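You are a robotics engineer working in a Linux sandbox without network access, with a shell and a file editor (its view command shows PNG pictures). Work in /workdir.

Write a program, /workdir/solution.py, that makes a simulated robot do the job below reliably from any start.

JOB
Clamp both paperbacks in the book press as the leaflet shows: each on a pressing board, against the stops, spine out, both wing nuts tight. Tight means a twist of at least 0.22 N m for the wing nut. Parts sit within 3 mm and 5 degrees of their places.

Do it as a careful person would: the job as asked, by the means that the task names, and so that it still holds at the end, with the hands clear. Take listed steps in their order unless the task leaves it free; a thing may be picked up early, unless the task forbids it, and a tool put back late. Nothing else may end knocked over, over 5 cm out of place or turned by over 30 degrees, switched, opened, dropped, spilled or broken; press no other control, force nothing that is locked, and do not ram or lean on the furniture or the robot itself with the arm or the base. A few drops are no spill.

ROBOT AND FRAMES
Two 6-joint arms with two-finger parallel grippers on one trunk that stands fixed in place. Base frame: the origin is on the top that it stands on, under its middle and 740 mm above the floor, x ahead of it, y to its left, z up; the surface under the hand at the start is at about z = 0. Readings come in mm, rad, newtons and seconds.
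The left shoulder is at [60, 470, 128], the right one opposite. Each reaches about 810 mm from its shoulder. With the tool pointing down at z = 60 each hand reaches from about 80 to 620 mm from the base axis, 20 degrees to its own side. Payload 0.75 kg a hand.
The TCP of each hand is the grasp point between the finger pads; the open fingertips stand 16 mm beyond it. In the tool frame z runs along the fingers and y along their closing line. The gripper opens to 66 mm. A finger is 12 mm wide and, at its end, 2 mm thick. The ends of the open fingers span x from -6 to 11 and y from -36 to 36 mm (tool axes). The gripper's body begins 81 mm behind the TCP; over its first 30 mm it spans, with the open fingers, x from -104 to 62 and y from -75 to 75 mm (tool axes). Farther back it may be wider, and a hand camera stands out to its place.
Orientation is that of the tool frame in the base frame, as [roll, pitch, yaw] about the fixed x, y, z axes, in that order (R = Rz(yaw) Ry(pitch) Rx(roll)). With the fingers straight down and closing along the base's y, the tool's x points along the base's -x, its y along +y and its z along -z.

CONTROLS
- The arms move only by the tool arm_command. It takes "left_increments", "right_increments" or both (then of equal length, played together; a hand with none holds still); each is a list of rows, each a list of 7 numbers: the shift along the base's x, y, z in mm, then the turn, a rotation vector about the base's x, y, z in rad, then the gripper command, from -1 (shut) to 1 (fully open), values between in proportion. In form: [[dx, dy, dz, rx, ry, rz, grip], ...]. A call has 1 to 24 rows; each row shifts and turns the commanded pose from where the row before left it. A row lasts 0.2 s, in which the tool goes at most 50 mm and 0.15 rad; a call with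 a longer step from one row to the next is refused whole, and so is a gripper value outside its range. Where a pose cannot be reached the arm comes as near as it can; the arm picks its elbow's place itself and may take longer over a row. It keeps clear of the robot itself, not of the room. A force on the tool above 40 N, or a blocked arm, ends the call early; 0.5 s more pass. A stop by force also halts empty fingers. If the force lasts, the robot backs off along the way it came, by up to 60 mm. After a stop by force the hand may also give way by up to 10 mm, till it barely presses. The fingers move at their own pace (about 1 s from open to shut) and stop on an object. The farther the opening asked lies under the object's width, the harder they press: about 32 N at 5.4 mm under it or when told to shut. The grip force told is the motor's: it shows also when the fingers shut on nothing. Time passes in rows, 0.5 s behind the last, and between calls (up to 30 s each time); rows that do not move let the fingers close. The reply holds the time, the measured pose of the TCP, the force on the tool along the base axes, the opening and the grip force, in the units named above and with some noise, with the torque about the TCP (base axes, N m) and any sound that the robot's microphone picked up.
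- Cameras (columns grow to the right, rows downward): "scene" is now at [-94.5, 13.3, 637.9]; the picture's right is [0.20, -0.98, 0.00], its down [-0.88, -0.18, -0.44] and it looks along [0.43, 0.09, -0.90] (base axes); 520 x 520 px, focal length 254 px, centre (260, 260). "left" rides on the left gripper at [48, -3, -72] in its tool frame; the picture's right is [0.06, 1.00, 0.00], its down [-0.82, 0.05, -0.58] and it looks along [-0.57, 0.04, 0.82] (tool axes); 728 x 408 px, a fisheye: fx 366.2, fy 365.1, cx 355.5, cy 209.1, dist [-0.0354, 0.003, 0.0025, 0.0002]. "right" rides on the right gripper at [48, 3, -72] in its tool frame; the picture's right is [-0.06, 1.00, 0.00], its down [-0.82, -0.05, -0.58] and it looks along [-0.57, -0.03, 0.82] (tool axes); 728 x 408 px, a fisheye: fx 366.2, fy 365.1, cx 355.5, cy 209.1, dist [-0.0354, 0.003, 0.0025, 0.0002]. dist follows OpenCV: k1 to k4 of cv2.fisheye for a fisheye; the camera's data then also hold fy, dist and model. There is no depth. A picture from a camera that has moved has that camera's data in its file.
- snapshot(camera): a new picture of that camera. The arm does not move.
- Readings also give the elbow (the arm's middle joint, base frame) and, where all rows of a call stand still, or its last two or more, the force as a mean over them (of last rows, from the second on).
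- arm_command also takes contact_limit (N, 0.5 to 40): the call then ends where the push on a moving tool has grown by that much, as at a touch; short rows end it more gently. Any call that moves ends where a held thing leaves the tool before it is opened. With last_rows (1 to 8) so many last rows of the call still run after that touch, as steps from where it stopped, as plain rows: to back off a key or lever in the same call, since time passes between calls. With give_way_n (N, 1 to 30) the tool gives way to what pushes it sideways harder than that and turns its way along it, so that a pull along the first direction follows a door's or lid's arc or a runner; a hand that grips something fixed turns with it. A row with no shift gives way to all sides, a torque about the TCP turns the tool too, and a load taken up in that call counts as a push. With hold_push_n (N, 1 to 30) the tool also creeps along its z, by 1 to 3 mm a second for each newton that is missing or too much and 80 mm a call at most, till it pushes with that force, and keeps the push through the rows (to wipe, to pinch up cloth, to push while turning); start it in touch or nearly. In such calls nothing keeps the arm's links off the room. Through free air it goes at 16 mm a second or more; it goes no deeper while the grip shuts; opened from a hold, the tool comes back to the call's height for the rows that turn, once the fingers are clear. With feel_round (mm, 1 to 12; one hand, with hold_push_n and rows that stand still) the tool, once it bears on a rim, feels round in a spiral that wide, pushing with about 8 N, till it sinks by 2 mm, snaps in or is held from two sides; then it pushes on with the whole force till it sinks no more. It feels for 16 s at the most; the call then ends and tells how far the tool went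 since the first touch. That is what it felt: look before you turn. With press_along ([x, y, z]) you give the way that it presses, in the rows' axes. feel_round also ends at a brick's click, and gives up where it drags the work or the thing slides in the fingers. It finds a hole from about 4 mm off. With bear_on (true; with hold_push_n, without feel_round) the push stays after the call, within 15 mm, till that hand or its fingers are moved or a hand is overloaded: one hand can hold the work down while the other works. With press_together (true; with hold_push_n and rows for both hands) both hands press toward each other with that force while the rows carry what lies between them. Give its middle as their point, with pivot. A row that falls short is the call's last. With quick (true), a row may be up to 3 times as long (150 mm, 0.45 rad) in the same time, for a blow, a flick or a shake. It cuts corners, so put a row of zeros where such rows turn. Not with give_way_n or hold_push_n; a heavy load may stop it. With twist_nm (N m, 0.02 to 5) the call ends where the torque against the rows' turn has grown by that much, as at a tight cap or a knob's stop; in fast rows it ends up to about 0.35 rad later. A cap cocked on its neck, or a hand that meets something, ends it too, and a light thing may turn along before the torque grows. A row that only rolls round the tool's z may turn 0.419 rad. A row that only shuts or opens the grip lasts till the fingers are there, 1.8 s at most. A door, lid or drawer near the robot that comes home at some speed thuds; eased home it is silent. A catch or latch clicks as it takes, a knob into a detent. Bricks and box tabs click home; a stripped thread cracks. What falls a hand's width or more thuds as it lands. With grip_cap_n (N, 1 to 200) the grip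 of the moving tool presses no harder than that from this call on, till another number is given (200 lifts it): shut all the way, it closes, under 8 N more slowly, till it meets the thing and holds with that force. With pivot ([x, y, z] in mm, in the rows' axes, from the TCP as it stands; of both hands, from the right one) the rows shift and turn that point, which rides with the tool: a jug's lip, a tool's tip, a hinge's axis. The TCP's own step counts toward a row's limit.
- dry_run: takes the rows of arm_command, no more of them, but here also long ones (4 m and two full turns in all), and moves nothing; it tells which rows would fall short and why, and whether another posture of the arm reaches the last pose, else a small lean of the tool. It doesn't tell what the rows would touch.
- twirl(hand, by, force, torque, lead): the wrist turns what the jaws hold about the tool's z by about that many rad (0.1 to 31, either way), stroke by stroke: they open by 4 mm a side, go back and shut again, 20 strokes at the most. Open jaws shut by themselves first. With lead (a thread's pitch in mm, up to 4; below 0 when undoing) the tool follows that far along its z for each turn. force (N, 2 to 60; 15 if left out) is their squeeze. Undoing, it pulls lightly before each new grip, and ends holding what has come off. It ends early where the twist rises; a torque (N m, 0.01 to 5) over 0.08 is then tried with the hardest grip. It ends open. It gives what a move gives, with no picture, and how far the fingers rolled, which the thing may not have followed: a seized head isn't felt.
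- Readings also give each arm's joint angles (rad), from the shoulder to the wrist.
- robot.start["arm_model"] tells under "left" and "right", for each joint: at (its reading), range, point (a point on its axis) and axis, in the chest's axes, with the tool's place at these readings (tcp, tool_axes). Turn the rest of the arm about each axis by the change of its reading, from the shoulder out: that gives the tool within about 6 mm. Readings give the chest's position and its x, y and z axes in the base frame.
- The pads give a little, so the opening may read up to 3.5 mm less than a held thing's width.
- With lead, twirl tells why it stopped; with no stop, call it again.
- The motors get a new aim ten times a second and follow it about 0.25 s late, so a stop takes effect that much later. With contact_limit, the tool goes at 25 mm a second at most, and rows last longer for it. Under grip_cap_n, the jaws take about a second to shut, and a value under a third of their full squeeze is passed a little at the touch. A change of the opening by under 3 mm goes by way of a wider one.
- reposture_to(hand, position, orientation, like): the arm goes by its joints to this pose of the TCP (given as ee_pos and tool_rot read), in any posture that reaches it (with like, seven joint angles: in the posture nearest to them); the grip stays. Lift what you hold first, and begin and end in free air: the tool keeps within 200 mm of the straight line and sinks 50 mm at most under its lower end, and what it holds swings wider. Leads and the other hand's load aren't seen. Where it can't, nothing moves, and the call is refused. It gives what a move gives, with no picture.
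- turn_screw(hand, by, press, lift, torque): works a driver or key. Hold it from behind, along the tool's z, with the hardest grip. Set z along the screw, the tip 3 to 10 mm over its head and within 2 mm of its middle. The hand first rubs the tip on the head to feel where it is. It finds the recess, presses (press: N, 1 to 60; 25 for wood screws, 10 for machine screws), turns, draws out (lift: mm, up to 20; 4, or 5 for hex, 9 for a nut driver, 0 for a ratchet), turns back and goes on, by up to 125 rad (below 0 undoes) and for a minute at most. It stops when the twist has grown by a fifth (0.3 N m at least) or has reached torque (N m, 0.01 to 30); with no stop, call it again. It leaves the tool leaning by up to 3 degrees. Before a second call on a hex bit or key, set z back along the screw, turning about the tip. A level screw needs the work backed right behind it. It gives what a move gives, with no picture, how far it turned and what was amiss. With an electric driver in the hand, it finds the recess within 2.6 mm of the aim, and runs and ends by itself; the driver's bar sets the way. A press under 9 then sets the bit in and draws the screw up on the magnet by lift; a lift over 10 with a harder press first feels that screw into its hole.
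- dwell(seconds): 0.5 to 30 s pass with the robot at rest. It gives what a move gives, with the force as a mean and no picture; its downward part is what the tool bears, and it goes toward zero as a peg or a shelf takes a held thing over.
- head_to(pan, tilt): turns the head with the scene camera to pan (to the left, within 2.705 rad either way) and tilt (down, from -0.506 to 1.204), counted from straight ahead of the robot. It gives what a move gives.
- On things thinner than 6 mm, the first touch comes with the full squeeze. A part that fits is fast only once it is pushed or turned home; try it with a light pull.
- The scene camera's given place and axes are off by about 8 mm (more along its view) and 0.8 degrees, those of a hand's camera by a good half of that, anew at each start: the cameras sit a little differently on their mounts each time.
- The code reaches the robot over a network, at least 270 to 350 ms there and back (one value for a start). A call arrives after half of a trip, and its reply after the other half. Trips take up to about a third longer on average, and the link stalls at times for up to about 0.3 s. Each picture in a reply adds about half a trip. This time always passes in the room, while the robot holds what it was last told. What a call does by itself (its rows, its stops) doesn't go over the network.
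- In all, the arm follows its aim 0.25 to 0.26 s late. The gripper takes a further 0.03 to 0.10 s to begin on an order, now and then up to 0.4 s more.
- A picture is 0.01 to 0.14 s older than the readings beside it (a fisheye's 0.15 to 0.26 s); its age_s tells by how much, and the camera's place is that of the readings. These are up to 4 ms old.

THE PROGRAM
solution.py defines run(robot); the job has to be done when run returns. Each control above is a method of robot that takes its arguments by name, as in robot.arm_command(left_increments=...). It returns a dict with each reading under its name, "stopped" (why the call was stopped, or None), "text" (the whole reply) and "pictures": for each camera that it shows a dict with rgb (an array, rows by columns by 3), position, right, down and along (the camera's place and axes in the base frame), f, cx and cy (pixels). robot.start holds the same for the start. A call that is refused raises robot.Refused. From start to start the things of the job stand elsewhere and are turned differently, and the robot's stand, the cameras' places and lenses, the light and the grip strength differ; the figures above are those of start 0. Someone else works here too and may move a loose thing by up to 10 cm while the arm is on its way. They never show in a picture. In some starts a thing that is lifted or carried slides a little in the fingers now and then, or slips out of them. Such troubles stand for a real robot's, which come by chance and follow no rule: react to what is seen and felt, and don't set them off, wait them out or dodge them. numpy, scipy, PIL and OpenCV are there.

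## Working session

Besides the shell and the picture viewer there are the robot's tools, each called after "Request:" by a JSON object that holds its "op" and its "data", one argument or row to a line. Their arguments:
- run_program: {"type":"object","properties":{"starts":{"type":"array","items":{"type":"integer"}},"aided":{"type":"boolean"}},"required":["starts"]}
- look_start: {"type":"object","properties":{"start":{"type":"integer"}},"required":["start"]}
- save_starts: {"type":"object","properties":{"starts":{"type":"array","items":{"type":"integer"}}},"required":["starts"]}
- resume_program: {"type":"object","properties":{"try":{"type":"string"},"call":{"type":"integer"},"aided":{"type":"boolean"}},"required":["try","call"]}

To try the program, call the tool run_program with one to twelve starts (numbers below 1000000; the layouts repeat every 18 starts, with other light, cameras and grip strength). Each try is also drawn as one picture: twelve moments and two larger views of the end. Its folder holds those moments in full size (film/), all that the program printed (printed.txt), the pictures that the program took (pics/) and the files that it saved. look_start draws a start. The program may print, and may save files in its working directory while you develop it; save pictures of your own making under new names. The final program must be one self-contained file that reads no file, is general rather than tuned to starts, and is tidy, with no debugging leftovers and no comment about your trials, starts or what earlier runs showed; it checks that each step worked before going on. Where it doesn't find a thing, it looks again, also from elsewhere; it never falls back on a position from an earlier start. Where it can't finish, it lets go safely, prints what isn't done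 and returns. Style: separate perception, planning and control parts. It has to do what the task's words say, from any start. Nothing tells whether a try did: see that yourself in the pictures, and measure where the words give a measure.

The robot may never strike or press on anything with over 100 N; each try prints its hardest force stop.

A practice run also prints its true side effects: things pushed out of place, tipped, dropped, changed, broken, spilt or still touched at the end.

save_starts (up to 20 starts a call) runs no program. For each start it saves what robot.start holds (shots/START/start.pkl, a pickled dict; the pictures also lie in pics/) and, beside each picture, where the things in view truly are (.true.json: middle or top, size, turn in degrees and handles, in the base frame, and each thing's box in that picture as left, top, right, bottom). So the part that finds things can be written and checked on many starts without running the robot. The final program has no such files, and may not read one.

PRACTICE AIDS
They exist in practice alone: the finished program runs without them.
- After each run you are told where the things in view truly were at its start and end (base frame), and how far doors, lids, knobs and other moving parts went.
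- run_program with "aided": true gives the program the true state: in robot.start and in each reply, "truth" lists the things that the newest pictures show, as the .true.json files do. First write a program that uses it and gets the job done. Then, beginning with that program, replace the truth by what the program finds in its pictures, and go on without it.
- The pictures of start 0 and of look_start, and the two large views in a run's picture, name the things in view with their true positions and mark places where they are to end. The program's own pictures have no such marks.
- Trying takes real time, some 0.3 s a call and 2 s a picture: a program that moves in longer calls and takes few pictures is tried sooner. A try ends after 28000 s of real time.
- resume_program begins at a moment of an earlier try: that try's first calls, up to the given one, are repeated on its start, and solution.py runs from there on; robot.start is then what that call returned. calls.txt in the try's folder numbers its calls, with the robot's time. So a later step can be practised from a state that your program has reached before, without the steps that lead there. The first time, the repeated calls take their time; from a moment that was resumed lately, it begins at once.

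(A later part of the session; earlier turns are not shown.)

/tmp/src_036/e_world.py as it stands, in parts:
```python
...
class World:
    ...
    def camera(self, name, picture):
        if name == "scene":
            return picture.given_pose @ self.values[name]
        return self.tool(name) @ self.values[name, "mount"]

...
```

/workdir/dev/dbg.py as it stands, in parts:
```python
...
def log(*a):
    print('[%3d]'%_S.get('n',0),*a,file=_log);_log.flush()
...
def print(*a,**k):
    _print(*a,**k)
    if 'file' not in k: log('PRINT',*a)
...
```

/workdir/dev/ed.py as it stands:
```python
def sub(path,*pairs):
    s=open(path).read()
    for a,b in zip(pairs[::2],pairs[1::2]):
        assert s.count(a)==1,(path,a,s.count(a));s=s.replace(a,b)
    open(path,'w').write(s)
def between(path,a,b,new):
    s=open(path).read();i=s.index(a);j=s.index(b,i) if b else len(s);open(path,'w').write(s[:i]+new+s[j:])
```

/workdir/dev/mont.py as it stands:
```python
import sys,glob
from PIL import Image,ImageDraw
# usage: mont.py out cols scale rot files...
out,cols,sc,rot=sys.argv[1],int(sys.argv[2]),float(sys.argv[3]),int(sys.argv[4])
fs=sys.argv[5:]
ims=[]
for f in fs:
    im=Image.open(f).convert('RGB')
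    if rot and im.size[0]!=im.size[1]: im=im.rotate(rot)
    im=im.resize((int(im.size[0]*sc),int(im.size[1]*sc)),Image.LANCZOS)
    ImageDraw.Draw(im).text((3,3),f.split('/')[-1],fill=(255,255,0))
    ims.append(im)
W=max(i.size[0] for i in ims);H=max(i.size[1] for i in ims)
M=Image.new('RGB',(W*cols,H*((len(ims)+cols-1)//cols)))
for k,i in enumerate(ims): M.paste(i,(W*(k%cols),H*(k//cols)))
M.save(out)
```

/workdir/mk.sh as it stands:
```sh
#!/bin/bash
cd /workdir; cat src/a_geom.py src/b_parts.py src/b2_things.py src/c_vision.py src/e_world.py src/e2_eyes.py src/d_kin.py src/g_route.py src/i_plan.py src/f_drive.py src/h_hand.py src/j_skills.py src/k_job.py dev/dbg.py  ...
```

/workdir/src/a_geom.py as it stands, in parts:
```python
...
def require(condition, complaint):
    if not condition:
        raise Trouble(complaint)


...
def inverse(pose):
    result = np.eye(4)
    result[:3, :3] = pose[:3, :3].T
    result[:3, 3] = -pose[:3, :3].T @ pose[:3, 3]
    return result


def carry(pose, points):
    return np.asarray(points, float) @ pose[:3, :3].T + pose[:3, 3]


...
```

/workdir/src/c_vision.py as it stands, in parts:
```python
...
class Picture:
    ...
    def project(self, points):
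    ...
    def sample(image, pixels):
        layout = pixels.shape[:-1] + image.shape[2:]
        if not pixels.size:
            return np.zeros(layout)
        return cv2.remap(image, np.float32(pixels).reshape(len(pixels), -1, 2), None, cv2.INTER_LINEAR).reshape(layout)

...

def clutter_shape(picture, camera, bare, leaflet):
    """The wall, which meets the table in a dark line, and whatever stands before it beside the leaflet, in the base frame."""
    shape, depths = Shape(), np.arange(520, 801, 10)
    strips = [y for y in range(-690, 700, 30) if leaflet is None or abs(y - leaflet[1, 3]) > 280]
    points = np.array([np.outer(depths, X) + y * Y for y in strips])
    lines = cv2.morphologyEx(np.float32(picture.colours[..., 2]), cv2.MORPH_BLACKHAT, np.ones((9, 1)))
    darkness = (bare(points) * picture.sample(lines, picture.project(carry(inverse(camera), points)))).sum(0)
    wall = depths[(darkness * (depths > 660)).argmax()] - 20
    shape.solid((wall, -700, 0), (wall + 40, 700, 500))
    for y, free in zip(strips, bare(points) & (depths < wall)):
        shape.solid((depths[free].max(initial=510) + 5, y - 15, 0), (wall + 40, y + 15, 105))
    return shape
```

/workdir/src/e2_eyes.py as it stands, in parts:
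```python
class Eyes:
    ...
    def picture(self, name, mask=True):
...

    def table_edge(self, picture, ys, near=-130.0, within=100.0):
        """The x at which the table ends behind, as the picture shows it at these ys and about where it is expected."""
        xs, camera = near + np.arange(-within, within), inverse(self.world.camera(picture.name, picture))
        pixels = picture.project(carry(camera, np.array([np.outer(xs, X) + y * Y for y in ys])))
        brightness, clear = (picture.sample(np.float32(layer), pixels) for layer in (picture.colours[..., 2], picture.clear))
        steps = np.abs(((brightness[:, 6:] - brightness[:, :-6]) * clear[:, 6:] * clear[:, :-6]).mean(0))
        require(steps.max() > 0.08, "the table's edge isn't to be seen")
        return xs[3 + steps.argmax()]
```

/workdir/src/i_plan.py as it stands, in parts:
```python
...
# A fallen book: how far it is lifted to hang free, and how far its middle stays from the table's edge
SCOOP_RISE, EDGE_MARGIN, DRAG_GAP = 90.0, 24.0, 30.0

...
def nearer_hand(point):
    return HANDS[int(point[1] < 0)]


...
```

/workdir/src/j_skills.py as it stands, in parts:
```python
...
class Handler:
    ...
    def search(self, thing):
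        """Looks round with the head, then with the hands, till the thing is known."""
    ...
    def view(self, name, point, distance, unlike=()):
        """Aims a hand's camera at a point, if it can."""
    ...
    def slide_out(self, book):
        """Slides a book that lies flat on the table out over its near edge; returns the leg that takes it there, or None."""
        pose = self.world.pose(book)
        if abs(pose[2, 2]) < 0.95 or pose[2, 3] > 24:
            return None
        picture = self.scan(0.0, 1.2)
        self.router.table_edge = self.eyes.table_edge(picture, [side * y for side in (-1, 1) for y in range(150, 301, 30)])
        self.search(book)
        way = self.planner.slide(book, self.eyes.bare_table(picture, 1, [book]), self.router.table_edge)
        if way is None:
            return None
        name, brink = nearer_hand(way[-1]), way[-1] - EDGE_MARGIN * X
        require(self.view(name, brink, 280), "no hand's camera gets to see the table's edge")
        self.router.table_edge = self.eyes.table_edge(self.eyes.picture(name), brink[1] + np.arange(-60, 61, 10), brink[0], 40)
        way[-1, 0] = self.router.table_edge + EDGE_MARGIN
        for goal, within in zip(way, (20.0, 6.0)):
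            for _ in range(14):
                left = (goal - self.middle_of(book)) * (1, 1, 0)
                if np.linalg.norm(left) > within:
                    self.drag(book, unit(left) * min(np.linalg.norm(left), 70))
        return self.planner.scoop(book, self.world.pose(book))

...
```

View /workdir/runs/041_start12/film.png

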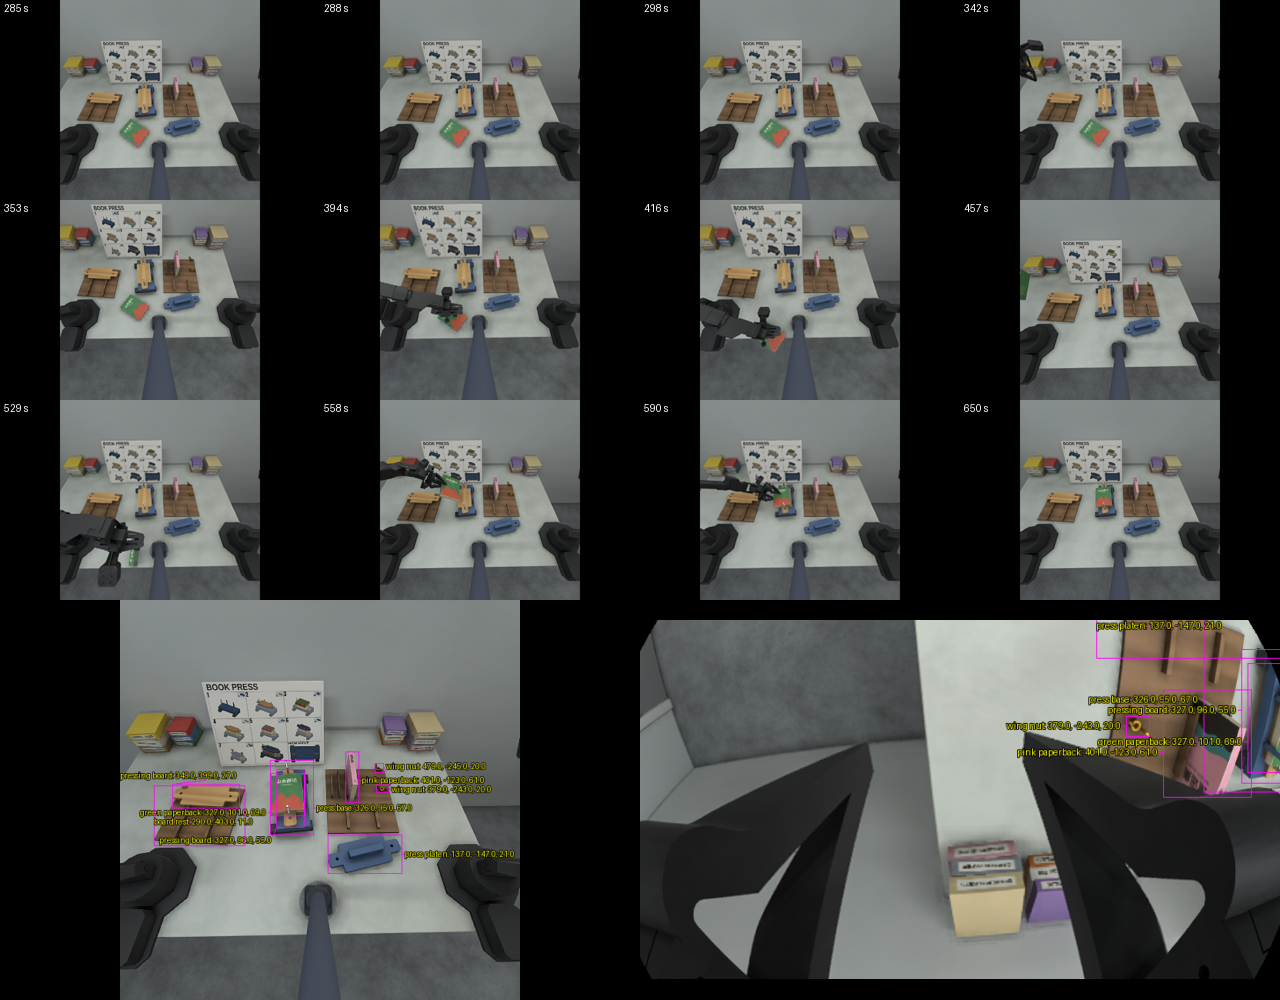

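```bash
cd /workdir && ls runs/041_start12/pics | head -30 | tr '\n' ' '; grep " see " runs/041_start12/log.txt | grep green | cut -c1-200 | head -24
```

```text
147_scene.json 147_scene.png 149_scene.json 149_scene.png 151_scene.json 151_scene.png 157_left.json 157_left.png 162_scene.json 162_scene.png 164_scene.json 164_scene.png 167_left.json 167_left.png 176_left.json 176_left.png 185_left.json 185_left.png 194_left.json 194_left.png 197_left.json 197_left.png 199_left.json 199_left.png 201_left.json 201_left.png 206_left.json 206_left.png 210_scene.json 210_scene.png [129]  see scene green paperback OK (131 0.96 0.57) chi 4 d [ 2.2 -1.4  1.1  0.1  0.5 -0.1] at [105.9 146.5   8.1] yaw -123.6 up [ 0.5 -0.8 57.3] 
[131]  see scene green paperback OK (165 0.98 0.62) chi 1 d [0.3 0.3 0.3 0.1 0.3 0. ] at [105.9 145.8   7.7] yaw -123.3 up [ 0.4 -0.7 57.3] 
[142]  see left green paperback OK (67 0.81 0.73) chi 0 d [ 1.6 -7.8  0.6  0.5  0.5  0.1] at [ 43.4 155.1   8.3] yaw -123.0 up [-0.2 -0.8 57.3] 
[150]  see left green paperback OK (67 0.82 0.74) chi 0 d [ 1.2 -5.7  0.1  0.7 -0.2 -0.6] at [ -8.  160.9   7.7] yaw -123.7 up [-0.4  0.  57.3] 
[158]  see left green paperback OK (67 0.81 0.72) chi 0 d [ 1.9 -7.8 -0.  -0.   0.3 -0.5] at [-63.  162.6   8.1] yaw -124.2 up [-0.4  0.2 57.3] 
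[161]  see left green paperback OK (97 0.87 0.52) chi 6 d [-2.4  1.3 -2.1 -0.2  0.7  0.4] at [-63.6 162.2   7.5] yaw -124.3 up [-0.4 -0.1 57.3] 
[163]  see left green paperback OK (87 0.83 0.62) chi 5 d [ 1.7  1.7 -1.   0.2  0.1  0.3] at [-63.6 161.4   7.1] yaw -124.2 up [-0.5 -0.1 57.3] 
[165]  see left green paperback OK (87 0.84 0.63) chi 1 d [-0.   0.5 -0.3  0.1  0.1 -0. ] at [-63.5 161.3   7. ] yaw -124.2 up [-0.6 -0.1 57.3] 
[169]  see left green paperback OK (33 0.88 0.60) chi 0 d [ 0.  -1.  -0.2  0.1  0.6  1.2] at [-61.3 161.2  72.9] yaw -123.2 up [ 26.7 -17.9  47.4] held [  0.   -0.6 -25.7 -34.9   0.9   0.9]
[176]  see left green paperback OK (32 0.66 0.45) (30 0.93 0.21) chi 1 d [-0.  -0.5 -0.6 -0.7 -0.1  0.3] at [ 13.2 118.4  92.2] yaw 0.2 up [-0.2 57.3 -1. ] held [ -0.   -1.3 -26.1 -35.6   0.9   1.2]
[189]  see left green paperback OK (50 0.76 0.64) chi 3 d [-0.2  1.3  1.6  0.1 -0.3 -0.1] at [  0.1 122.   42.9] yaw -0.2 up [ 0.2 57.3 -0.1] 
[191]  see left green paperback OK (50 0.72 0.62) (49 0.73 0.61) chi 5 d [-0.1 -1.8 -0.8  0.  -0.3  0. ] at [  0.  121.5  43.8] yaw -0.1 up [ 0.1 57.3 -0.2] 
[193]  see left green paperback OK (51 0.63 0.57) (48 0.81 0.61) chi 11 d [-0.6 -1.7 -0.6  0.1  0.4 -0.2] at [ -0.2 121.3  44.5] yaw -0.2 up [ 0.2 57.3 -0.2] 
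[197]  see left green paperback OK (38 0.82 0.44) chi 4 d [ 1.2 -2.8 -0.6  0.6  0.   0.6] at [  1.2 125.2  81. ] yaw -0.7 up [ 0.8 57.3  1.4] held [ 1.1 -4.3 -0.8  0.3 -0.1  0.7]
[200]  see scene green paperback OK (138 0.97 0.54) chi 17 d [ 3.5  2.7 -0.4  0.5  0.1 -1.1] at [317.9 159.3 178.2] yaw -175.5 up [  2.4 -34.1  46. ] held [ 1.2 -4.3 -0.5  0.7 -0.1  0.4]
[201]  see left green paperback FAIL (37 0.73 0.27) (38 0.82 0.57) chi 28 d [ 0.1  0.5  0.8 -0.4  0.3 -0.3] at [317.9 159.3 178.2] yaw -175.5 up [  2.4 -34.1  46. ] held [ 1.2 -4.3 -0.5  0.7 -0.1  0.4
[203]  see left green paperback OK (38 0.53 0.23) (37 0.95 0.53) chi 215 d [ 4.4  0.9  1.2  0.2 -0.1 -2.4] at [322.3 124.2 134. ] yaw -176.3 up [  3.1 -34.4  45.8] held [ 5.8 -3.4  0.2  0.4 -0.2 -1.9]
[208]  see left green paperback OK (37 0.86 0.56) chi 2 d [-0.1  0.4  0.3  0.2 -0.1  0.4] at [326.8 105.5 103.1] yaw -174.3 up [  3.5 -34.5  45.6] held [ 5.7 -3.2  0.4  0.5 -0.2 -1.7]
[220]  see left green paperback OK (85 0.85 0.91) chi 5 d [-1.6  9.1 -0.1  0.5  0.1  0.3] at [327.5 113.4  69. ] yaw -174.3 up [-0.4  0.4 57.3] 
[222]  see left green paperback OK (119 0.91 0.71) chi 4 d [ 1.4 -0.5  1.3 -0.4  0.2 -0. ] at [327.5 112.1  69.7] yaw -174.1 up [-0.4  0.2 57.3] 
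[229]  see left green paperback OK (119 0.92 0.75) chi 0 d [ 0.8 -0.5  0.3  0.3 -0.1 -0.2] at [328.8  97.2  69.3] yaw -174.9 up [-0.2  0.2 57.3] 
[231]  see left green paperback OK (127 0.84 0.38) chi 5 d [1.8 0.7 0.7 0.1 0.4 0.3] at [329.7  97.7  69.5] yaw -174.7 up [-0.6  0.3 57.3] 
[241]  see left green paperback OK (127 0.91 0.38) chi 0 d [-0.9  0.3  0.5 -0.1  0.5  0.2] at [328.5  96.8  69.5] yaw -174.4 up [-0.8 -0.2 57.3] 
```

Request:
{"op": "resume_program", "data": {
  "try": "036_start1",
  "call": 94,
  "aided": true
}}

```text
start 1: the program ran to its end; ended at 517 s after 98 calls; force stops 0; side effects: none; picture: runs/042_start1/film.png
truly, at the start (base frame, mm): press base middle [214.0, 77.0, 67.0], turned -13.0 degrees; pressing board middle [273.0, 468.0, 27.0], turned -107.0 degrees; green paperback middle [410.0, -85.0, 61.0], turned -90.0 degrees; pressing board middle [386.0, 434.0, 27.0], turned -107.0 degrees; pink paperback middle [410.0, -140.0, 61.0], turned -90.0 degrees; press platen middle [267.0, -170.0, 43.0], turned -90.0 degrees; wing nut middle [372.0, -249.0, 20.0], turned 60.0 degrees; wing nut middle [459.0, -239.0, 20.0], turned -152.0 degrees; press parts holder middle [355.0, -170.0, 15.0], turned -90.0 degrees; book press leaflet middle [622.0, 133.0, 133.0], turned -91.0 degrees; chalk packet middle [680.0, -335.0, 70.0], turned -93.0 degrees; eraser packet middle [680.0, -335.0, 42.0], turned -88.0 degrees; staple packet middle [680.0, -335.0, 14.0], turned -91.0 degrees; book pocket packet middle [660.0, -455.0, 85.0], turned -88.0 degrees; carbon paper packet middle [660.0, -455.0, 51.0], turned -91.0 degrees; board rest middle [329.0, 451.0, 11.0], turned -107.0 degrees
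truly, at the end (base frame, mm): press base middle [214.0, 77.0, 67.0], turned -13.0 degrees; pressing board middle [273.0, 468.0, 27.0], turned -107.0 degrees; green paperback middle [213.0, 72.0, 69.0], turned -103.0 degrees; pressing board middle [215.0, 76.0, 55.0], turned -13.0 degrees; pink paperback middle [410.0, -140.0, 61.0], turned -90.0 degrees; press platen middle [267.0, -170.0, 43.0], turned -90.0 degrees; wing nut middle [372.0, -249.0, 20.0], turned 60.0 degrees; wing nut middle [459.0, -239.0, 20.0], turned -152.0 degrees; board rest middle [329.0, 451.0, 11.0], turned -107.0 degrees
/workdir/runs/036_start1/fallen0.pkl 0.06600000000000017
done True
```

Request:
{"op": "resume_program", "data": {
  "try": "036_start8",
  "call": 101,
  "aided": true
}}

```text
start 8: the program ran to its end; ended at 557 s after 103 calls; force stops 0; side effects: none; picture: runs/043_start8/film.png
truly, at the start (base frame, mm): press base middle [352.0, 106.0, 67.0], turned 137.0 degrees; pressing board middle [260.0, 453.0, 27.0], turned -101.0 degrees; green paperback middle [410.0, -85.0, 61.0], turned -90.0 degrees; pressing board middle [375.0, 430.0, 27.0], turned -101.0 degrees; pink paperback middle [410.0, -140.0, 61.0], turned -90.0 degrees; press platen middle [267.0, -170.0, 43.0], turned -90.0 degrees; wing nut middle [356.0, -257.0, 20.0], turned 19.0 degrees; wing nut middle [474.0, -252.0, 20.0], turned -36.0 degrees; press parts holder middle [355.0, -170.0, 15.0], turned -90.0 degrees; book press leaflet middle [627.0, 114.0, 133.0], turned -91.0 degrees; board rest middle [318.0, 441.0, 11.0], turned -101.0 degrees
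truly, at the end (base frame, mm): press base middle [352.0, 106.0, 67.0], turned 137.0 degrees; pressing board middle [260.0, 453.0, 27.0], turned -101.0 degrees; green paperback middle [356.0, 110.0, 69.0], turned 47.0 degrees; pressing board middle [353.0, 106.0, 55.0], turned -43.0 degrees; pink paperback middle [410.0, -140.0, 61.0], turned -90.0 degrees; press platen middle [267.0, -171.0, 43.0], turned -90.0 degrees; wing nut middle [356.0, -257.0, 20.0], turned 19.0 degrees; wing nut middle [474.0, -252.0, 20.0], turned -36.0 degrees; board rest middle [318.0, 441.0, 11.0], turned -101.0 degrees
/workdir/runs/036_start8/fallen0.pkl 0.0709999999999998
done True
```

```bash
cd /workdir; for r in 042_start1 043_start8; do grep -E "SCOOP|PRINT|PLAN|EXAMINE|SEATED|STOPPED|SOUND" runs/$r/log.txt | cut -c1-200; done; python dev/mont.py /tmp/v.png 2 0.9 0 runs/041_start12/pics/167_left.png runs/041_start12/pics/194_left.png runs/041_start12/pics/197_left.png runs/041_start12/pics/201_left.png
```

```text
[  0] PRINT /workdir/runs/036_start1/fallen0.pkl 0.06600000000000017
[100] EXAMINE [194.2  -0.6  63.8] [('green', [189, -40, 32], 177, '-0.29 -0.96')]
[100] PLAN green paperback places 0 0.0s None
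[103] PLAN green paperback places 812 0.3s None
[103] SCOOP [189.  -39.5  32.3] ('right', array([-65.8,  37. ,  -5.1, -56.7,  25.9, -71.2]), 'cost 10.7')
[120] PLAN green paperback places 6832 2.6s ('right', 'grasp', [], 'via', array([ 160. , -270. ,   74. ,  -23.5,   87.8,   23.5]))
[132] EXAMINE [ 159.8 -269.6   74. ] [('green', [158, -266, 65], -61, '-1.00 -0.00')]
[132] PLAN green paperback places 0 0.0s ('right', 'grasp', [12], 'final', array([214. ,  74. , 106.1, -50.7,   5.5, -12. ]))
[191] SEATED [ 0.6 -0.4 -0. ]
[191] PRINT done True
[  0] PRINT /workdir/runs/036_start8/fallen0.pkl 0.0709999999999998
[109] EXAMINE [342.5 -72.8 111.6] [('green', [367, -46, 49], 174, '-0.16 0.97')]
[109] PLAN green paperback places 0 0.0s None
[112] PLAN green paperback places 1026 0.3s None
[112] SCOOP [367.8 -47.3  49.6] ('right', array([ 65.8,  -0.8,   5.1, -96.5, -78.7,  28.6]), 'cost 8.5')
[128] PLAN green paperback places 7356 2.6s ('right', 'grasp', [], 'via', array([130. , -90. ,  74. ,  90.7, -52.4,  90.7]))
[139] EXAMINE [128.  -90.3  74. ] []
[141] EXAMINE [128.  -90.3  74. ] [('green', [124, -94, 73], 97, '1.00 0.00')]
[141] PLAN green paperback places 0 0.0s ('left', 'grasp', [5], 'final', array([365.5, 115. ,  98.3, -17.4, -43.6, 130.6]))
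[203] SEATED [-0.6 -0.5 -0.1]
[203] PRINT done True
```

View /tmp/v.png

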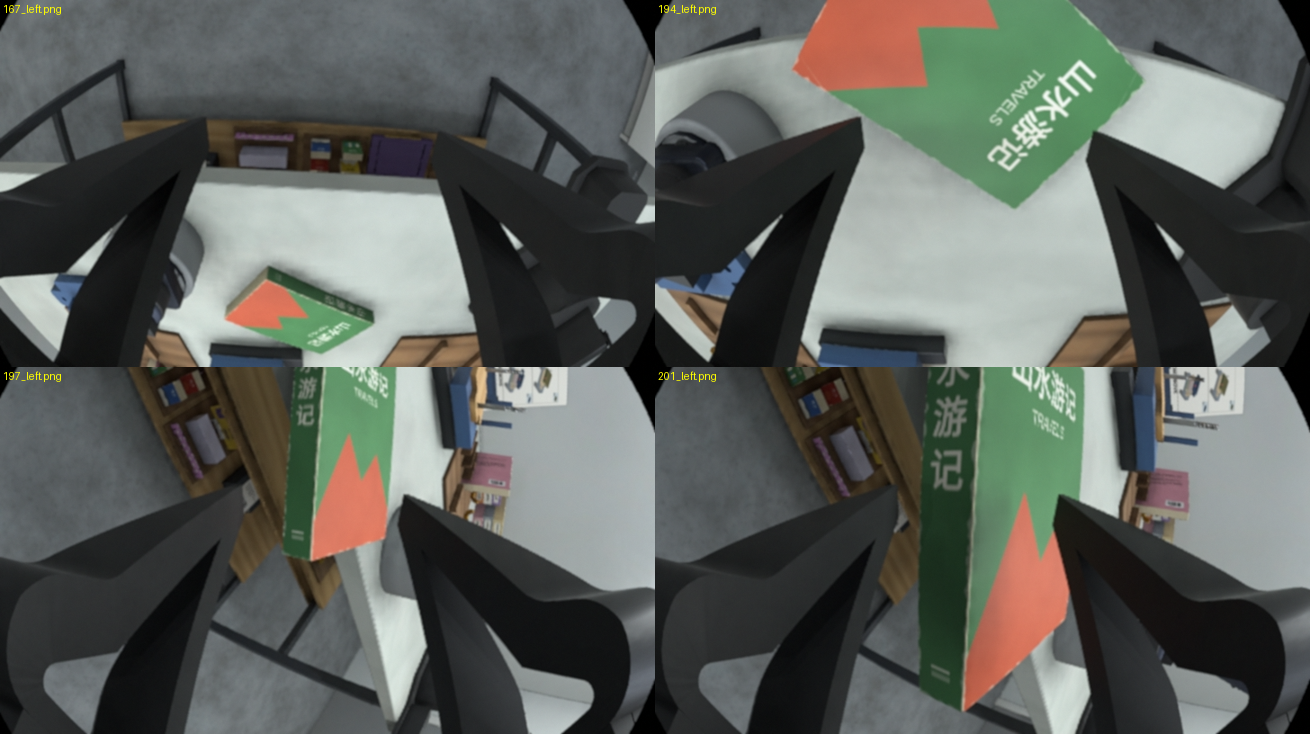

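```bash
cd /workdir && python - <<'E'
import sys;sys.path.insert(0,'dev')
from ed import *
sub('src/j_skills.py','''        name, brink = nearer_hand(way[-1]), way[-1] - EDGE_MARGIN * X
        require(self.view(name, brink, 280), "no hand's camera gets to see the table's edge")
        self.router.table_edge = self.eyes.table_edge(self.eyes.picture(name), brink[1] + np.arange(-60, 61, 10), brink[0], 40)
        way[-1, 0] = self.router.table_edge + EDGE_MARGIN
''','','''self.eyes.table_edge(picture, [side * y for side in (-1, 1) for y in range(150, 301, 30)])''','''table_edge(picture, self.world.camera("scene", picture))''')
between('src/e2_eyes.py','\n    def table_edge(',None,'\n\n')
sub('src/c_vision.py','def clutter_shape(','''def table_edge(picture, camera):
    """The x at which the bright table ends behind, beside the robot's trunk."""
    xs = np.arange(-230, -30)
    strips = np.array([np.outer(xs, X) + side * y * Y for side in (-1, 1) for y in range(150, 301, 30)])
    pixels = picture.project(carry(inverse(camera), strips))
    brightness, clear = (picture.sample(np.float32(layer), pixels) for layer in (picture.colours[..., 2], picture.clear))
    steps = np.abs(((brightness[:, 6:] - brightness[:, :-6]) * clear[:, 6:] * clear[:, :-6]).mean(0))
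    require(steps.max() > 0.08, "the table's edge isn't to be seen")
    return xs[3 + steps.argmax()]


def clutter_shape(''')
sub('src/i_plan.py','90.0, 24.0, 30.0','90.0, 21.0, 30.0')
E
tail -5 src/e2_eyes.py; grep -n "pressing board\|PRINT\|STOPPED\|STEP\|CLEAR\|hold " runs/034_start96/log.txt | grep -v "see scene\|SCAN" | awk -F: '$1>20' | cut -c1-235 | sed -n '18,75p'
```

```text
            return bare[pixels[..., 1], pixels[..., 0]] > 0

        return test


58:[ 60] hold left at [269.9 497.3 315.4]  F [ -8.6  -0.1 -13.2] T [ 0.02 -0.47 -0.07] gap 39.4 29.4
59:[ 60] CLEAR right at [ 265.  -496.8  305.3]  F [-0.2  0.2  0.5] T [-0.03 -0.04 -0.03] gap 65.5 0.1
68:[ 63] PLAN pressing board places 0 0.0s None
77:[ 65] PLAN pressing board places 348 0.0s None
78:[ 65] PRINT Trouble: no hand can bring the pressing board to its place.
79:[ 65] CLEAR left at [270.6 497.2 317.2]  F [-4.9  0.7 -5.7] T [ 0.01 -0.36 -0.05] gap 39.4 30.0
80:[ 68]  see left pressing board FAIL (121 0.37 -0.00) (108 0.50 0.04) chi 32 d [ 0.4 -0.4 16.   0.6 -9.  -0.4] at [325.8 496.9 279.1] yaw -0.7 up [39.5 -1.6 41.5] held [-35.2  -0.1 -55.2   1.2  42.5  -0.5]
82:[ 68] hold left at [270.9 497.8 342.6]  F [ -9.9   1.  -14.6] T [-0.02 -0.45 -0.11] gap 39.4 29.6
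83:[ 68] CLEAR right at [ 264.9 -496.8  305.2]  F [-1.4  0.1 -0.4] T [-0.01  0.   -0.01] gap 65.5 0.1
92:[ 72] PLAN pressing board places 0 0.0s None
101:[ 74] PLAN pressing board places 288 0.0s None
102:[ 74] PRINT Trouble: no hand can bring the pressing board to its place.
103:[ 74] CLEAR left at [270.3 498.8 303.1]  F [8.4 1.4 5.2] T [-0.1   0.22 -0.03] gap 39.4 30.0
104:[ 77]  see left pressing board FAIL (119 0.39 0.02) (112 0.50 0.04) chi 25 d [ 0.6 -1.  12.5 -0.2 -6.6 -0.9] at [326.3 498.7 263.3] yaw 0.3 up [38.5 -1.  42.4] held [-35.2  -0.1 -55.2   1.2  42.4  -0.5]
106:[ 77] hold left at [269.6 498.5 325.6]  F [ -8.8   0.  -13.4] T [ 0.   -0.51 -0.03] gap 39.4 30.1
107:[ 77] CLEAR right at [ 264.9 -496.8  305.2]  F [ 0.  -0.1 -0.4] T [-0.02 -0.01  0.  ] gap 65.5 0.0
116:[ 80] PLAN pressing board places 0 0.0s None
125:[ 82] PLAN pressing board places 320 0.0s None
126:[ 82] PRINT Trouble: no hand can bring the pressing board to its place.
127:[ 82] CLEAR left at [270.2 498.6 327.1]  F [-4.3  0.  -6.3] T [ 0.   -0.27 -0.01] gap 39.4 29.9
128:[ 85]  see left pressing board FAIL (119 0.37 0.00) (118 0.43 0.06) chi 32 d [-0.  -1.5 13.6  0.3 -7.2 -1.1] at [326.4 499.1 288.8] yaw 0.3 up [38.6 -1.2 42.4] held [-35.2  -0.1 -55.2   1.2  42.4  -0.5]
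130:[ 85] hold left at [269.6 499.  351.1]  F [ -9.   -0.6 -14. ] T [-0.01 -0.47 -0.08] gap 39.4 30.2
131:[ 85] CLEAR right at [ 264.9 -496.8  305.2]  F [-1.7 -0.1 -0.6] T [ 0.   -0.03 -0.01] gap 65.5 0.0
140:[ 89] PLAN pressing board places 0 0.0s None
149:[ 91] PLAN pressing board places 304 0.0s None
150:[ 91] PRINT Trouble: no hand can bring the pressing board to its place.
151:[ 91] CLEAR left at [270.2 497.9 301.3]  F [8.4 1.  4.9] T [0.08 0.2  0.1 ] gap 39.4 29.2
152:[ 94]  see left pressing board FAIL (121 0.36 0.02) (119 0.47 0.04) chi 22 d [-0.7  0.7 10.7  0.5 -8.1  0.4] at [326.4 497.1 262.4] yaw -0.5 up [38.6 -1.2 42.4] held [-35.2  -0.1 -55.2   1.2  42.4  -0.5]
154:[ 94] hold left at [269.7 497.8 324.7]  F [ -8.8  -1.8 -12.8] T [-0.06 -0.49 -0.02] gap 39.4 29.2
155:[ 94] CLEAR right at [ 264.9 -496.8  305.2]  F [ 0.   0.  -0.2] T [0.01 0.01 0.  ] gap 65.5 0.0
164:[ 97] PLAN pressing board places 0 0.0s None
173:[ 99] PLAN pressing board places 324 0.1s None
174:[ 99] PRINT Trouble: no hand can bring the pressing board to its place.
175:[ 99] CLEAR left at [270.3 498.3 326.3]  F [-4.8 -1.  -6.1] T [-0.02 -0.3  -0.01] gap 39.4 29.7
176:[102]  see left pressing board FAIL (121 0.36 0.02) (119 0.40 0.02) chi 22 d [ 0.   0.5 10.9  0.1 -8.4  0.3] at [327.  497.9 288.4] yaw -0.2 up [38.6 -1.1 42.3] held [-35.2  -0.1 -55.2   1.2  42.4  -0.5]
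178:[102] hold left at [270.4 498.4 350.8]  F [ -8.9  -0.4 -14.5] T [ 0.02 -0.46 -0.09] gap 39.4 29.3
179:[102] CLEAR right at [ 264.9 -496.8  305.2]  F [0.3 0.2 0.1] T [ 0.05 -0.04  0.01] gap 65.5 0.1
188:[106] PLAN pressing board places 0 0.0s None
197:[108] PLAN pressing board places 320 0.0s None
198:[108] PRINT Trouble: no hand can bring the pressing board to its place.
199:[108] CLEAR left at [269.9 497.7 303.2]  F [9.2 0.4 6.3] T [-0.14  0.21 -0.02] gap 39.4 29.9
200:[111]  see left pressing board FAIL (119 0.46 0.03) (118 0.50 0.11) chi 20 d [ 0.2  0.8 12.3 -0.1 -6.5  0.3] at [326.4 497.6 262.7] yaw 0.3 up [38.5 -1.2 42.5] held [-35.2  -0.1 -55.2   1.2  42.4  -0.5]
202:[111] hold left at [269.5 497.4 324.8]  F [ -8.8  -0.6 -13.7] T [ 0.07 -0.38 -0.03] gap 39.4 29.4
203:[111] CLEAR right at [ 264.9 -496.7  305.2]  F [-0.3  0.1 -0.5] T [ 0.02 -0.03  0.  ] gap 65.5 0.0
220:[116] PLAN pressing board places 0 0.2s ('left', 'grasp', [], 'final', array([ 10., 120.,   8.,   0.,   0.,   0.]))
221:[120]  see left pressing board FAIL (109 0.57 0.01) (10 0.80 0.02) chi 16 d [-0.3  0.7 -1.1 -0.5  2.9  0.5] at [  8.  118.8  51.9] yaw 0.1 up [ 0.   0.1 57.3] held [-35.2  -0.1 -55.2   1.2  42.4  -0.5]
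222:[120] hold left at [-75.8 119.   59.7]  F [-2.8 -1.1  4.8] T [ 0.25 -0.27  0.27] gap 39.5 29.6
223:[125]  see left pressing board OK (193 0.98 0.45) chi 39 d [ 8.1  0.2 -8.4 -0.1  0.4  0. ] at [ 19.8 119.4   5.1] yaw 0.0 up [ 0.3  0.2 57.3] 
224:[125] STEP 2 park t 318.4 cpu 97
226:[128] PRINT Not done: put in the first board, put in the green paperback, put in the second board, put in the pink paperback, put on the platen, screw on the first wing nut, screw on the second wing nut, tighten the wing nuts.
```

```bash
cd /workdir && cat src/e_world.py; grep -n "def eared_shape" -A22 src/b_parts.py
```

```text
# ============================================================================
# Perception: one estimate of the things and of the arms' and cameras' errors
# ============================================================================

class World:
    """A Kalman filter over poses. Each error is a twist in the frame of its own pose.

    A hand's true pose is that of its joint readings plus constant offsets, moved by
    a slack that changes as the arm moves. The pose of a thing that a hand or the press
    carries is kept in the carrier's frame.
    """

    SLACK = spread(0.9, 0.22)
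    PICTURE = spread(0.15, 0.12)

    def __init__(self, drives):
        self.drives, self.values, self.slots, self.covariance = drives, {}, {}, np.zeros((0, 0))
        self.carrier, self.last = {}, {}
        self.put("scene", np.eye(4), spread((8, 8, 14), 0.9))
        for hand, drive in drives.items():
            self.put((hand, "offsets"), np.zeros(6), np.diag(np.array([0.8, 1.0, 1.2, 2.2, 2.0, 3.0]) * DEG) ** 2)
            self.put((hand, "slack"), np.eye(4), self.SLACK)
            self.put((hand, "mount"), MOUNTS[hand], spread(4.5, 0.5))
            self.last[hand] = drive.arm.tool(drive.joints)

    @property
    def things(self):
        return [key for key in self.values if isinstance(key, Thing)]

    def put(self, key, value, covariance):
        """Sets a value afresh, with no ties to the others."""
        if key not in self.slots:
            self.slots[key] = slice(len(self.covariance), len(self.covariance) + 6)
            self.covariance = np.pad(self.covariance, (0, 6))
        slot = self.slots[key]
        self.covariance[slot] = self.covariance[:, slot] = 0
        self.values[key], self.covariance[slot, slot] = value, covariance

    def doubt(self, key, covariance):
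        self.covariance[self.slots[key], self.slots[key]] += covariance

    def upright(self, thing, mm, degrees):
        """A covariance along and about the base's axes at a thing's middle, in the thing's frame."""
        pose = self.pose(thing)
        return spread(mm, degrees, inverse(pose) @ shift(carry(pose, thing.shape.bounds.mean(0))))

    def catch_up(self):
        """Lets the slack of each hand fade and renew with the way that it has gone."""
        for hand, drive in self.drives.items():
            now, key = drive.arm.tool(drive.joints), (hand, "slack")
            distance, angle = separation(now, self.last[hand])
            kept = np.exp(-distance / 120 - angle / 0.6)
            self.values[key], self.last[hand] = from_twist(kept * to_twist(self.values[key])), now
            self.covariance[self.slots[key]] *= kept
            self.covariance[:, self.slots[key]] *= kept
            self.doubt(key, (1 - kept ** 2) * self.SLACK + (distance > 0) * spread(0.25, 0.05))

    def tool(self, hand):
        self.catch_up()
        drive = self.drives[hand]
        return drive.arm.tool(drive.joints + self.values[hand, "offsets"]) @ self.values[hand, "slack"]

    def joints_for(self, hand, poses):
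        """The joint readings at which the tool truly has these poses, and the reach left over."""
        joints, spare = self.drives[hand].arm.solve(np.asarray(poses) @ inverse(self.values[hand, "slack"]))
        return joints - self.values[hand, "offsets"], spare

    def pose(self, thing):
        """Where a thing, or the tool of a named hand, is in the base frame."""
        if thing in HANDS:
            return self.tool(thing)
        require(thing in self.values, f"the {thing.name} is lost from sight")
        return self.pose(self.carrier[thing]) @ self.values[thing] if thing in self.carrier else self.values[thing]

    def held(self, hand):
        return next((thing for thing, carrier in self.carrier.items() if carrier == hand), None)

    def holder(self, thing):
        return self.carrier[thing] if self.carrier.get(thing) in HANDS else None

    def place(self, thing, pose, mm, degrees, carrier=None):
        """Takes a thing to be at a pose in the base frame, or in that of its carrier."""
        self.carrier.pop(thing, None)
        if carrier:
            self.carrier[thing] = carrier
        self.put(thing, pose, np.zeros((6, 6)))
        self.doubt(thing, self.upright(thing, mm, degrees))

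    def forget(self, thing):
        self.carrier.pop(thing, None)
        self.values.pop(thing, None)

    def effect(self, key, pose):
        """How the errors move a pose whose own error has this key, as base-frame twists."""
        rates = np.zeros((6, len(self.covariance)))
        rates[:, self.slots[key]] = adjoint(pose)
        return rates

    def effects(self, thing):
        """How all errors move a thing or a named hand's tool."""
        if thing in HANDS:
            drive, rates = self.drives[thing], self.effect((thing, "slack"), self.tool(thing))
            rates[:, self.slots[thing, "offsets"]] = drive.arm.screws(drive.joints + self.values[thing, "offsets"])
            return rates
        return self.effect(thing, self.pose(thing)) + (self.effects(self.carrier[thing]) if thing in self.carrier else 0)

    def camera(self, name, picture):
        if name == "scene":
            return picture.given_pose @ self.values[name]
        return self.tool(name) @ self.values[name, "mount"]

    def relation(self, name, picture, thing):
        """A thing's pose in a camera's frame, and how the errors move it in its own frame."""
        camera, pose = self.camera(name, picture), self.pose(thing)
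        rates = self.effect(name, camera) if name == "scene" else self.effect((name, "mount"), camera) + self.effects(name)
        return inverse(camera) @ pose, adjoint(inverse(pose)) @ (self.effects(thing) - rates)

    def weigh(self, fit, relation):
        """The fit's pull on the errors, its gain, and how unlikely it is."""
        expected, rates = relation
        prior = rates @ self.covariance @ rates.T + self.PICTURE
        gain = np.linalg.inv(np.eye(6) + fit.information @ prior)
        pull = gain @ (fit.information @ to_twist(inverse(expected) @ fit.pose) + fit.gradient)
        return pull, gain @ fit.information, pull @ prior @ pull

    def absorb(self, fit, name, picture, thing):
        """Takes in the fit of a thing, or of a named hand's fingers."""
        total = np.zeros(len(self.covariance))
        for _ in range(3):
            expected, rates = self.relation(name, picture, thing)
            pull, gain, _ = self.weigh(fit, (expected, rates))
            step = self.covariance @ rates.T @ (pull + gain @ rates @ total) - total
            total += step
            for key, value in self.values.items():
                part = step[self.slots[key]]
                self.values[key] = value + part if value.ndim == 1 else value @ from_twist(part)
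        shared = self.covariance @ rates.T
        self.covariance -= shared @ gain @ shared.T
        self.covariance = (self.covariance + self.covariance.T) / 2


108:def eared_shape(colour, thickness):
109-    """A plate with an ear at each end and a hole in each ear; the origin is under its middle."""
110-    shape = Shape(colour)
111-    half = [(76, -44), (76, -20), (116, -20), (116, 20), (76, 20), (76, 44)]
112-    shape.prism(rounded(half + [(-x, -y) for x, y in half], (4, 3, 8, 8, 3, 4) * 2), 0, thickness)
113-    shape.solid((-75, -43, 0), (75, 43, thickness))
114-    shape.solid((-114, -19, 0), (114, 19, thickness))
115-    for side in (-1, 1):
116-        shape.hole(side * STUD_X, 0, 4.7, thickness)
117-        shape.hole(side * STUD_X, 0, 4.7, 0, -Z)
118-    return shape
119-
120-
121-def platen_shape():
122-    shape = eared_shape("blue", PLATEN_THICK)
123-    shape.block((-54.5, -9.7, PLATEN_THICK), (54.5, 9.7, HANDLE_TOP), foot=False, tinted=False)
124-    return shape
125-
126-
127-def book_shape(colour):
128-    """The origin is in the middle; the spine faces -y and the front cover +z."""
129-    shape = Shape(colour)
130-    half = np.array([BOOK_LENGTH, BOOK_WIDTH, BOOK_THICK[colour]]) / 2
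```

```bash
cd /workdir && sed -n '20,57p' runs/034_start96/log.txt | grep -v "see scene\|SCAN" | cut -c1-250; grep -n "held" runs/034_start96/log.txt | head -3 | cut -c1-50; sed -n 1,60p runs/034_start96/calls.txt | cut -c1-90 | tail -28; ls runs/034_start96/*.pkl
```

```text
[ 38]  see left pressing board OK (158 0.98 0.56) chi 1 d [ 0.4 -0.   0.4  0.  -0.1 -0. ] at [366.9 330.4  29.3] yaw -90.9 up [-0.3 -0.5 57.3] 
[ 42]  see left pressing board OK (59 0.39 0.11) (131 0.97 0.66) chi 149 d [ -1.   -0.6 -17.2   0.1  10.   -0.3] at [363.2 332.7  46.8] yaw -91.2 up [  0.1 -10.5  56.3] held [ -1.    0.2 -16.3   0.2  10.1   0.1]
[ 42] hold left at [365.1 420.9  69.8]  F [ -0.6   0.4 -11.9] T [-0.02 -0.4  -0.09] gap 39.6 29.7
[ 45]  see left pressing board OK (132 0.16 0.02) (114 0.63 0.31) chi 71082 d [-24.8  -0.4 -44.5   1.1  32.5  -0.6] at [189.5  80.3 122.9] yaw -107.4 up [-13.  -29.5  47.4] held [-35.2  -0.  -55.2   1.2  42.5  -0.5]
[ 45]  see left press OK (285 0.12 0.00) (263 0.86 0.60) chi 13647 d [108.5 -39.3   0.5   0.2  -0.1  30.6] at [158.8 -68.3  66.8] yaw -79.4 up [-0.2 -0.  57.3] 
[ 45] hold left at [208.7 142.5 176.4]  F [ 8.5 16.1 -1.1] T [-0.14 -0.59 -0.05] gap 39.8 29.7
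[ 45]    in press pressing board [-142.6   59.   118.8   11.5   32.5  -28.3] holes [169.1  68.4]
[ 46] STOPPED arm_command stopped in row 23 (left hand): the force on the tool passed its limit at 44 N (the readings are from after the stop); the commanded pose is now the measured one
[ 46] PRINT Trouble: the left hand was stopped in row 23 (left hand): the force on the tool passed its limit at 44 N (the readings are from after the stop); the commanded pose is now the measured one.
[ 46] CLEAR left at [203.2  11.9 258.2]  F [-2.   8.5 -7.5] T [-0.37 -0.06  0.01] gap 40.0 30.4
[ 49]  see left pressing board FAIL (119 0.32 0.08) (115 0.35 0.11) chi 35 d [ 1.  -2.4 11.  -1.2 -5.9 -0.8] at [214.1 -76.9 293.8] yaw -79.4 up [ 2.3  8.4 56.6] held [-35.2  -0.  -55.2   1.2  42.5  -0.5]
[ 49]  see left press FAIL (45 0.00 0.00) chi 0 d [0. 0. 0. 0. 0. 0.] at [158.8 -68.3  66.8] yaw -79.4 up [-0.2 -0.  57.3] 
[ 49] hold left at [199.4   5.9 290.1]  F [ -2.4   4.7 -10.5] T [-0.34 -0.11  0.07] gap 39.4 29.9
[ 49]    in press pressing board [ 19.4  53.4 288.9  -4.   -7.8  -0.2] holes [276.7 301.1]
[ 49] CLEAR right at [ 265.1 -496.4  305. ]  F [-2.1  1.2 -3. ] T [-0.08 -0.24  0.  ] gap 65.5 0.0
[ 55] PLAN pressing board places 0 0.0s None
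[ 57] PLAN pressing board places 340 0.0s None
[ 57] PRINT Trouble: no hand can bring the pressing board to its place.
[ 57] CLEAR left at [270.3 496.7 294.3]  F [ 1.  -0.4  1. ] T [-0.07 -0.27 -0.09] gap 39.4 30.5
[ 60]  see left pressing board FAIL (123 0.41 0.01) (121 0.39 0.00) chi 42 d [-1.3  2.1 12.6 -1.3 -9.4  1.4] at [325.2 496.4 251.9] yaw -0.7 up [39.5 -1.4 41.5] held [-35.2  -0.1 -55.2   1.2  42.5  -0.5]
[ 60]  see left press FAIL (20 0.90 0.00) chi 0 d [ 0.6 -0.8  1.5 -0.1 -0.1 -0.1] at [157.  -68.5  66.8] yaw -79.6 up [-0.1 -0.1 57.3] 
21:[ 42]  see left pressing board OK (59 0.39 0.11
24:[ 45]  see left pressing board OK (132 0.16 0.0
31:[ 49]  see left pressing board FAIL (119 0.32 0
33 117.4 s arm_command
34 117.7 s snapshot
35 120.6 s arm_command
36 120.9 s snapshot
37 123.5 s arm_command
38 123.8 s snapshot
39 126.5 s arm_command
40 128.4 s arm_command
41 131.1 s arm_command
42 131.3 s snapshot
43 132.8 s snapshot
44 138.8 s arm_command
45 139.1 s snapshot
46 148.1 s arm_command
47 149.7 s arm_command
48 151.9 s arm_command
49 152.2 s snapshot
50 155.4 s arm_command
51 156.4 s reposture_to
52 162.6 s arm_command
53 165.0 s arm_command
54 166.3 s head_to
55 166.5 s snapshot
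56 172.4 s head_to
57 172.7 s snapshot
58 177.9 s arm_command
59 180.1 s arm_command
60 180.4 s snapshot
runs/034_start96/drive.pkl
runs/034_start96/matches.pkl
runs/034_start96/step1.pkl
runs/034_start96/step2.pkl
```

```bash
cd /workdir && grep -n "^STUD\|^BED\|STUD_TOP =\|STUD_TOP," src/b_parts.py | head -5; cat > /tmp/t6.py <<'E'
import glob,re,collections
fails=collections.Counter();n=0
for f in sorted(glob.glob('/workdir/runs/0[23][14578]_start*/log.txt')):
    seq=[];out=[]
    for l in open(f):
        if 'PLAN pressing board' in l and 'None' not in l:
            if seq: out.append(seq)
            seq=[]
        m=re.search(r'see (left|right) pressing board (OK|FAIL) (.*?) chi.*held \[(.*?)\]',l)
        if m:
            a=float(m[4].split()[4]);seq.append((a,m[2],m[3],l[:5]))
    out.append(seq)
    for s in out:
        if not s: continue
        n+=1
        prev=0;j=[]
        for i,(a,ok,fit,c) in enumerate(s):
            if abs(a-prev)>3.5: j.append((i,round(a-prev)))
            prev=a
        fl=[(i,fit) for i,(a,ok,fit,c) in enumerate(s) if ok=='FAIL']
        if j or fl: print(f[14:25],len(s),j,fl[:3])
print(n)
E
python /tmp/t6.py | cut -c1-170 | head -70
```

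```text
88:STUD_X, STUD_TOP, THREAD_END, STOP_Y, BED = 90.0, 134.0, 102.0, 47.0, 50.0
024_start19 14 [(0, 6)] []
024_start19 11 [(1, 6), (2, 6), (3, 5)] []
024_start21 11 [(1, 4)] []
025_start22 11 [(9, 15)] []
025_start23 10 [(0, -4), (1, -6)] []
025_start24 15 [(0, 9)] []
025_start27 12 [(1, 13)] []
025_start29 3 [(0, 4)] []
025_start31 8 [(1, 4)] []
025_start32 11 [(6, -5)] []
025_start34 10 [(0, 9), (2, 5)] []
025_start34 10 [(0, 12), (1, 7), (3, 6)] []
027_start36 8 [(0, 6)] []
027_start36 11 [(0, 14)] []
027_start43 12 [(0, 14), (1, 5)] []
027_start43 12 [(0, 11), (1, 8)] []
027_start49 9 [(1, -11)] []
027_start49 11 [(1, 8)] []
027_start50 10 [(0, 7)] []
027_start51 8 [(1, -9)] []
028_start57 9 [(3, 4)] []
028_start57 12 [(1, 5), (2, 4), (3, 5)] []
028_start61 9 [(1, -8), (2, -5)] []
028_start64 8 [(1, 5)] []
028_start65 9 [(1, 7), (2, 7)] []
028_start65 10 [(2, 7)] []
028_start66 12 [(1, 5), (3, 4)] []
028_start71 7 [(2, 14), (3, 7)] []
031_start72 12 [(3, 5)] []
031_start76 10 [] [(3, '(55 0.67 0.33) (59 0.80 0.45)')]
031_start77 12 [(1, 5), (5, 5)] []
031_start78 14 [(1, -5), (3, -4)] []
031_start78 12 [(3, 5)] []
031_start81 14 [(2, -5)] []
031_start86 10 [(1, 9), (2, 4)] []
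031_start87 10 [(1, 10), (2, 4)] []
031_start87 11 [(0, 9), (1, 13)] []
031_start88 10 [(1, 4)] []
031_start89 15 [(2, -12)] []
034_start10 11 [(3, -5)] []
034_start10 10 [(3, 6)] []
034_start91 10 [(3, -5)] []
034_start92 10 [(0, -7)] []
034_start94 12 [(3, 15)] []
034_start96 10 [(0, 10), (1, 32)] [(2, '(119 0.32 0.08) (115 0.35 0.11)'), (3, '(123 0.41 0.01) (121 0.39 0.00)'), (4, '(121 0.37 -0.00) (108 0.50 0.04)')]
034_start96 1 [(0, 42)] [(0, '(109 0.57 0.01) (10 0.80 0.02)')]
034_start97 11 [(1, -5), (3, -5)] []
034_start98 12 [(2, 8)] []
034_start98 11 [(0, 14), (1, 5)] []
035_start1/ 10 [(2, 9)] []
035_start3/ 13 [(0, -14), (1, -10), (2, -6), (3, -8)] []
035_start5/ 9 [(0, 4)] []
142
```

```bash
cd /workdir && ls runs/034_start96 | grep -v "^ov_" ; cat runs/034_start96/printed.txt | tail -5 | cut -c1-300; grep -il "side effect" runs/034_start96/* 2>/dev/null | head; cat dev/slides.py | head -20
```

```text
calls.txt
drive.pkl
film
film.png
log.txt
matches.pkl
pics
printed.txt
solution.py
step1.pkl
step2.pkl
Trouble: no hand can bring the pressing board to its place.
Trouble: no hand can bring the pressing board to its place.
Trouble: no hand can bring the pressing board to its place.
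Trouble: no hand can bring the pressing board to its place.
Not done: put in the first board, put in the green paperback, put in the second board, put in the pink paperback, put on the platen, screw on the first wing nut, screw on the second wing nut, tighten the wing nuts.
import sys,re,numpy as np
for f in sys.argv[1:]:
    last={}
    for l in open(f+'/log.txt'):
        if 'PLAN' in l: last={}
        m=re.search(r'see \w+ (.*?) OK.*held \[(.*)\]',l)
        if m:
            v=np.array(m[2].split(),float);p=last.get(m[1],np.zeros(6));last[m[1]]=v
            if np.abs(v-p)[:3].max()>2.5 or np.abs(v-p)[3:].max()>4: print(f[-11:],l[:5],m[1],(v-p).round(1))
```

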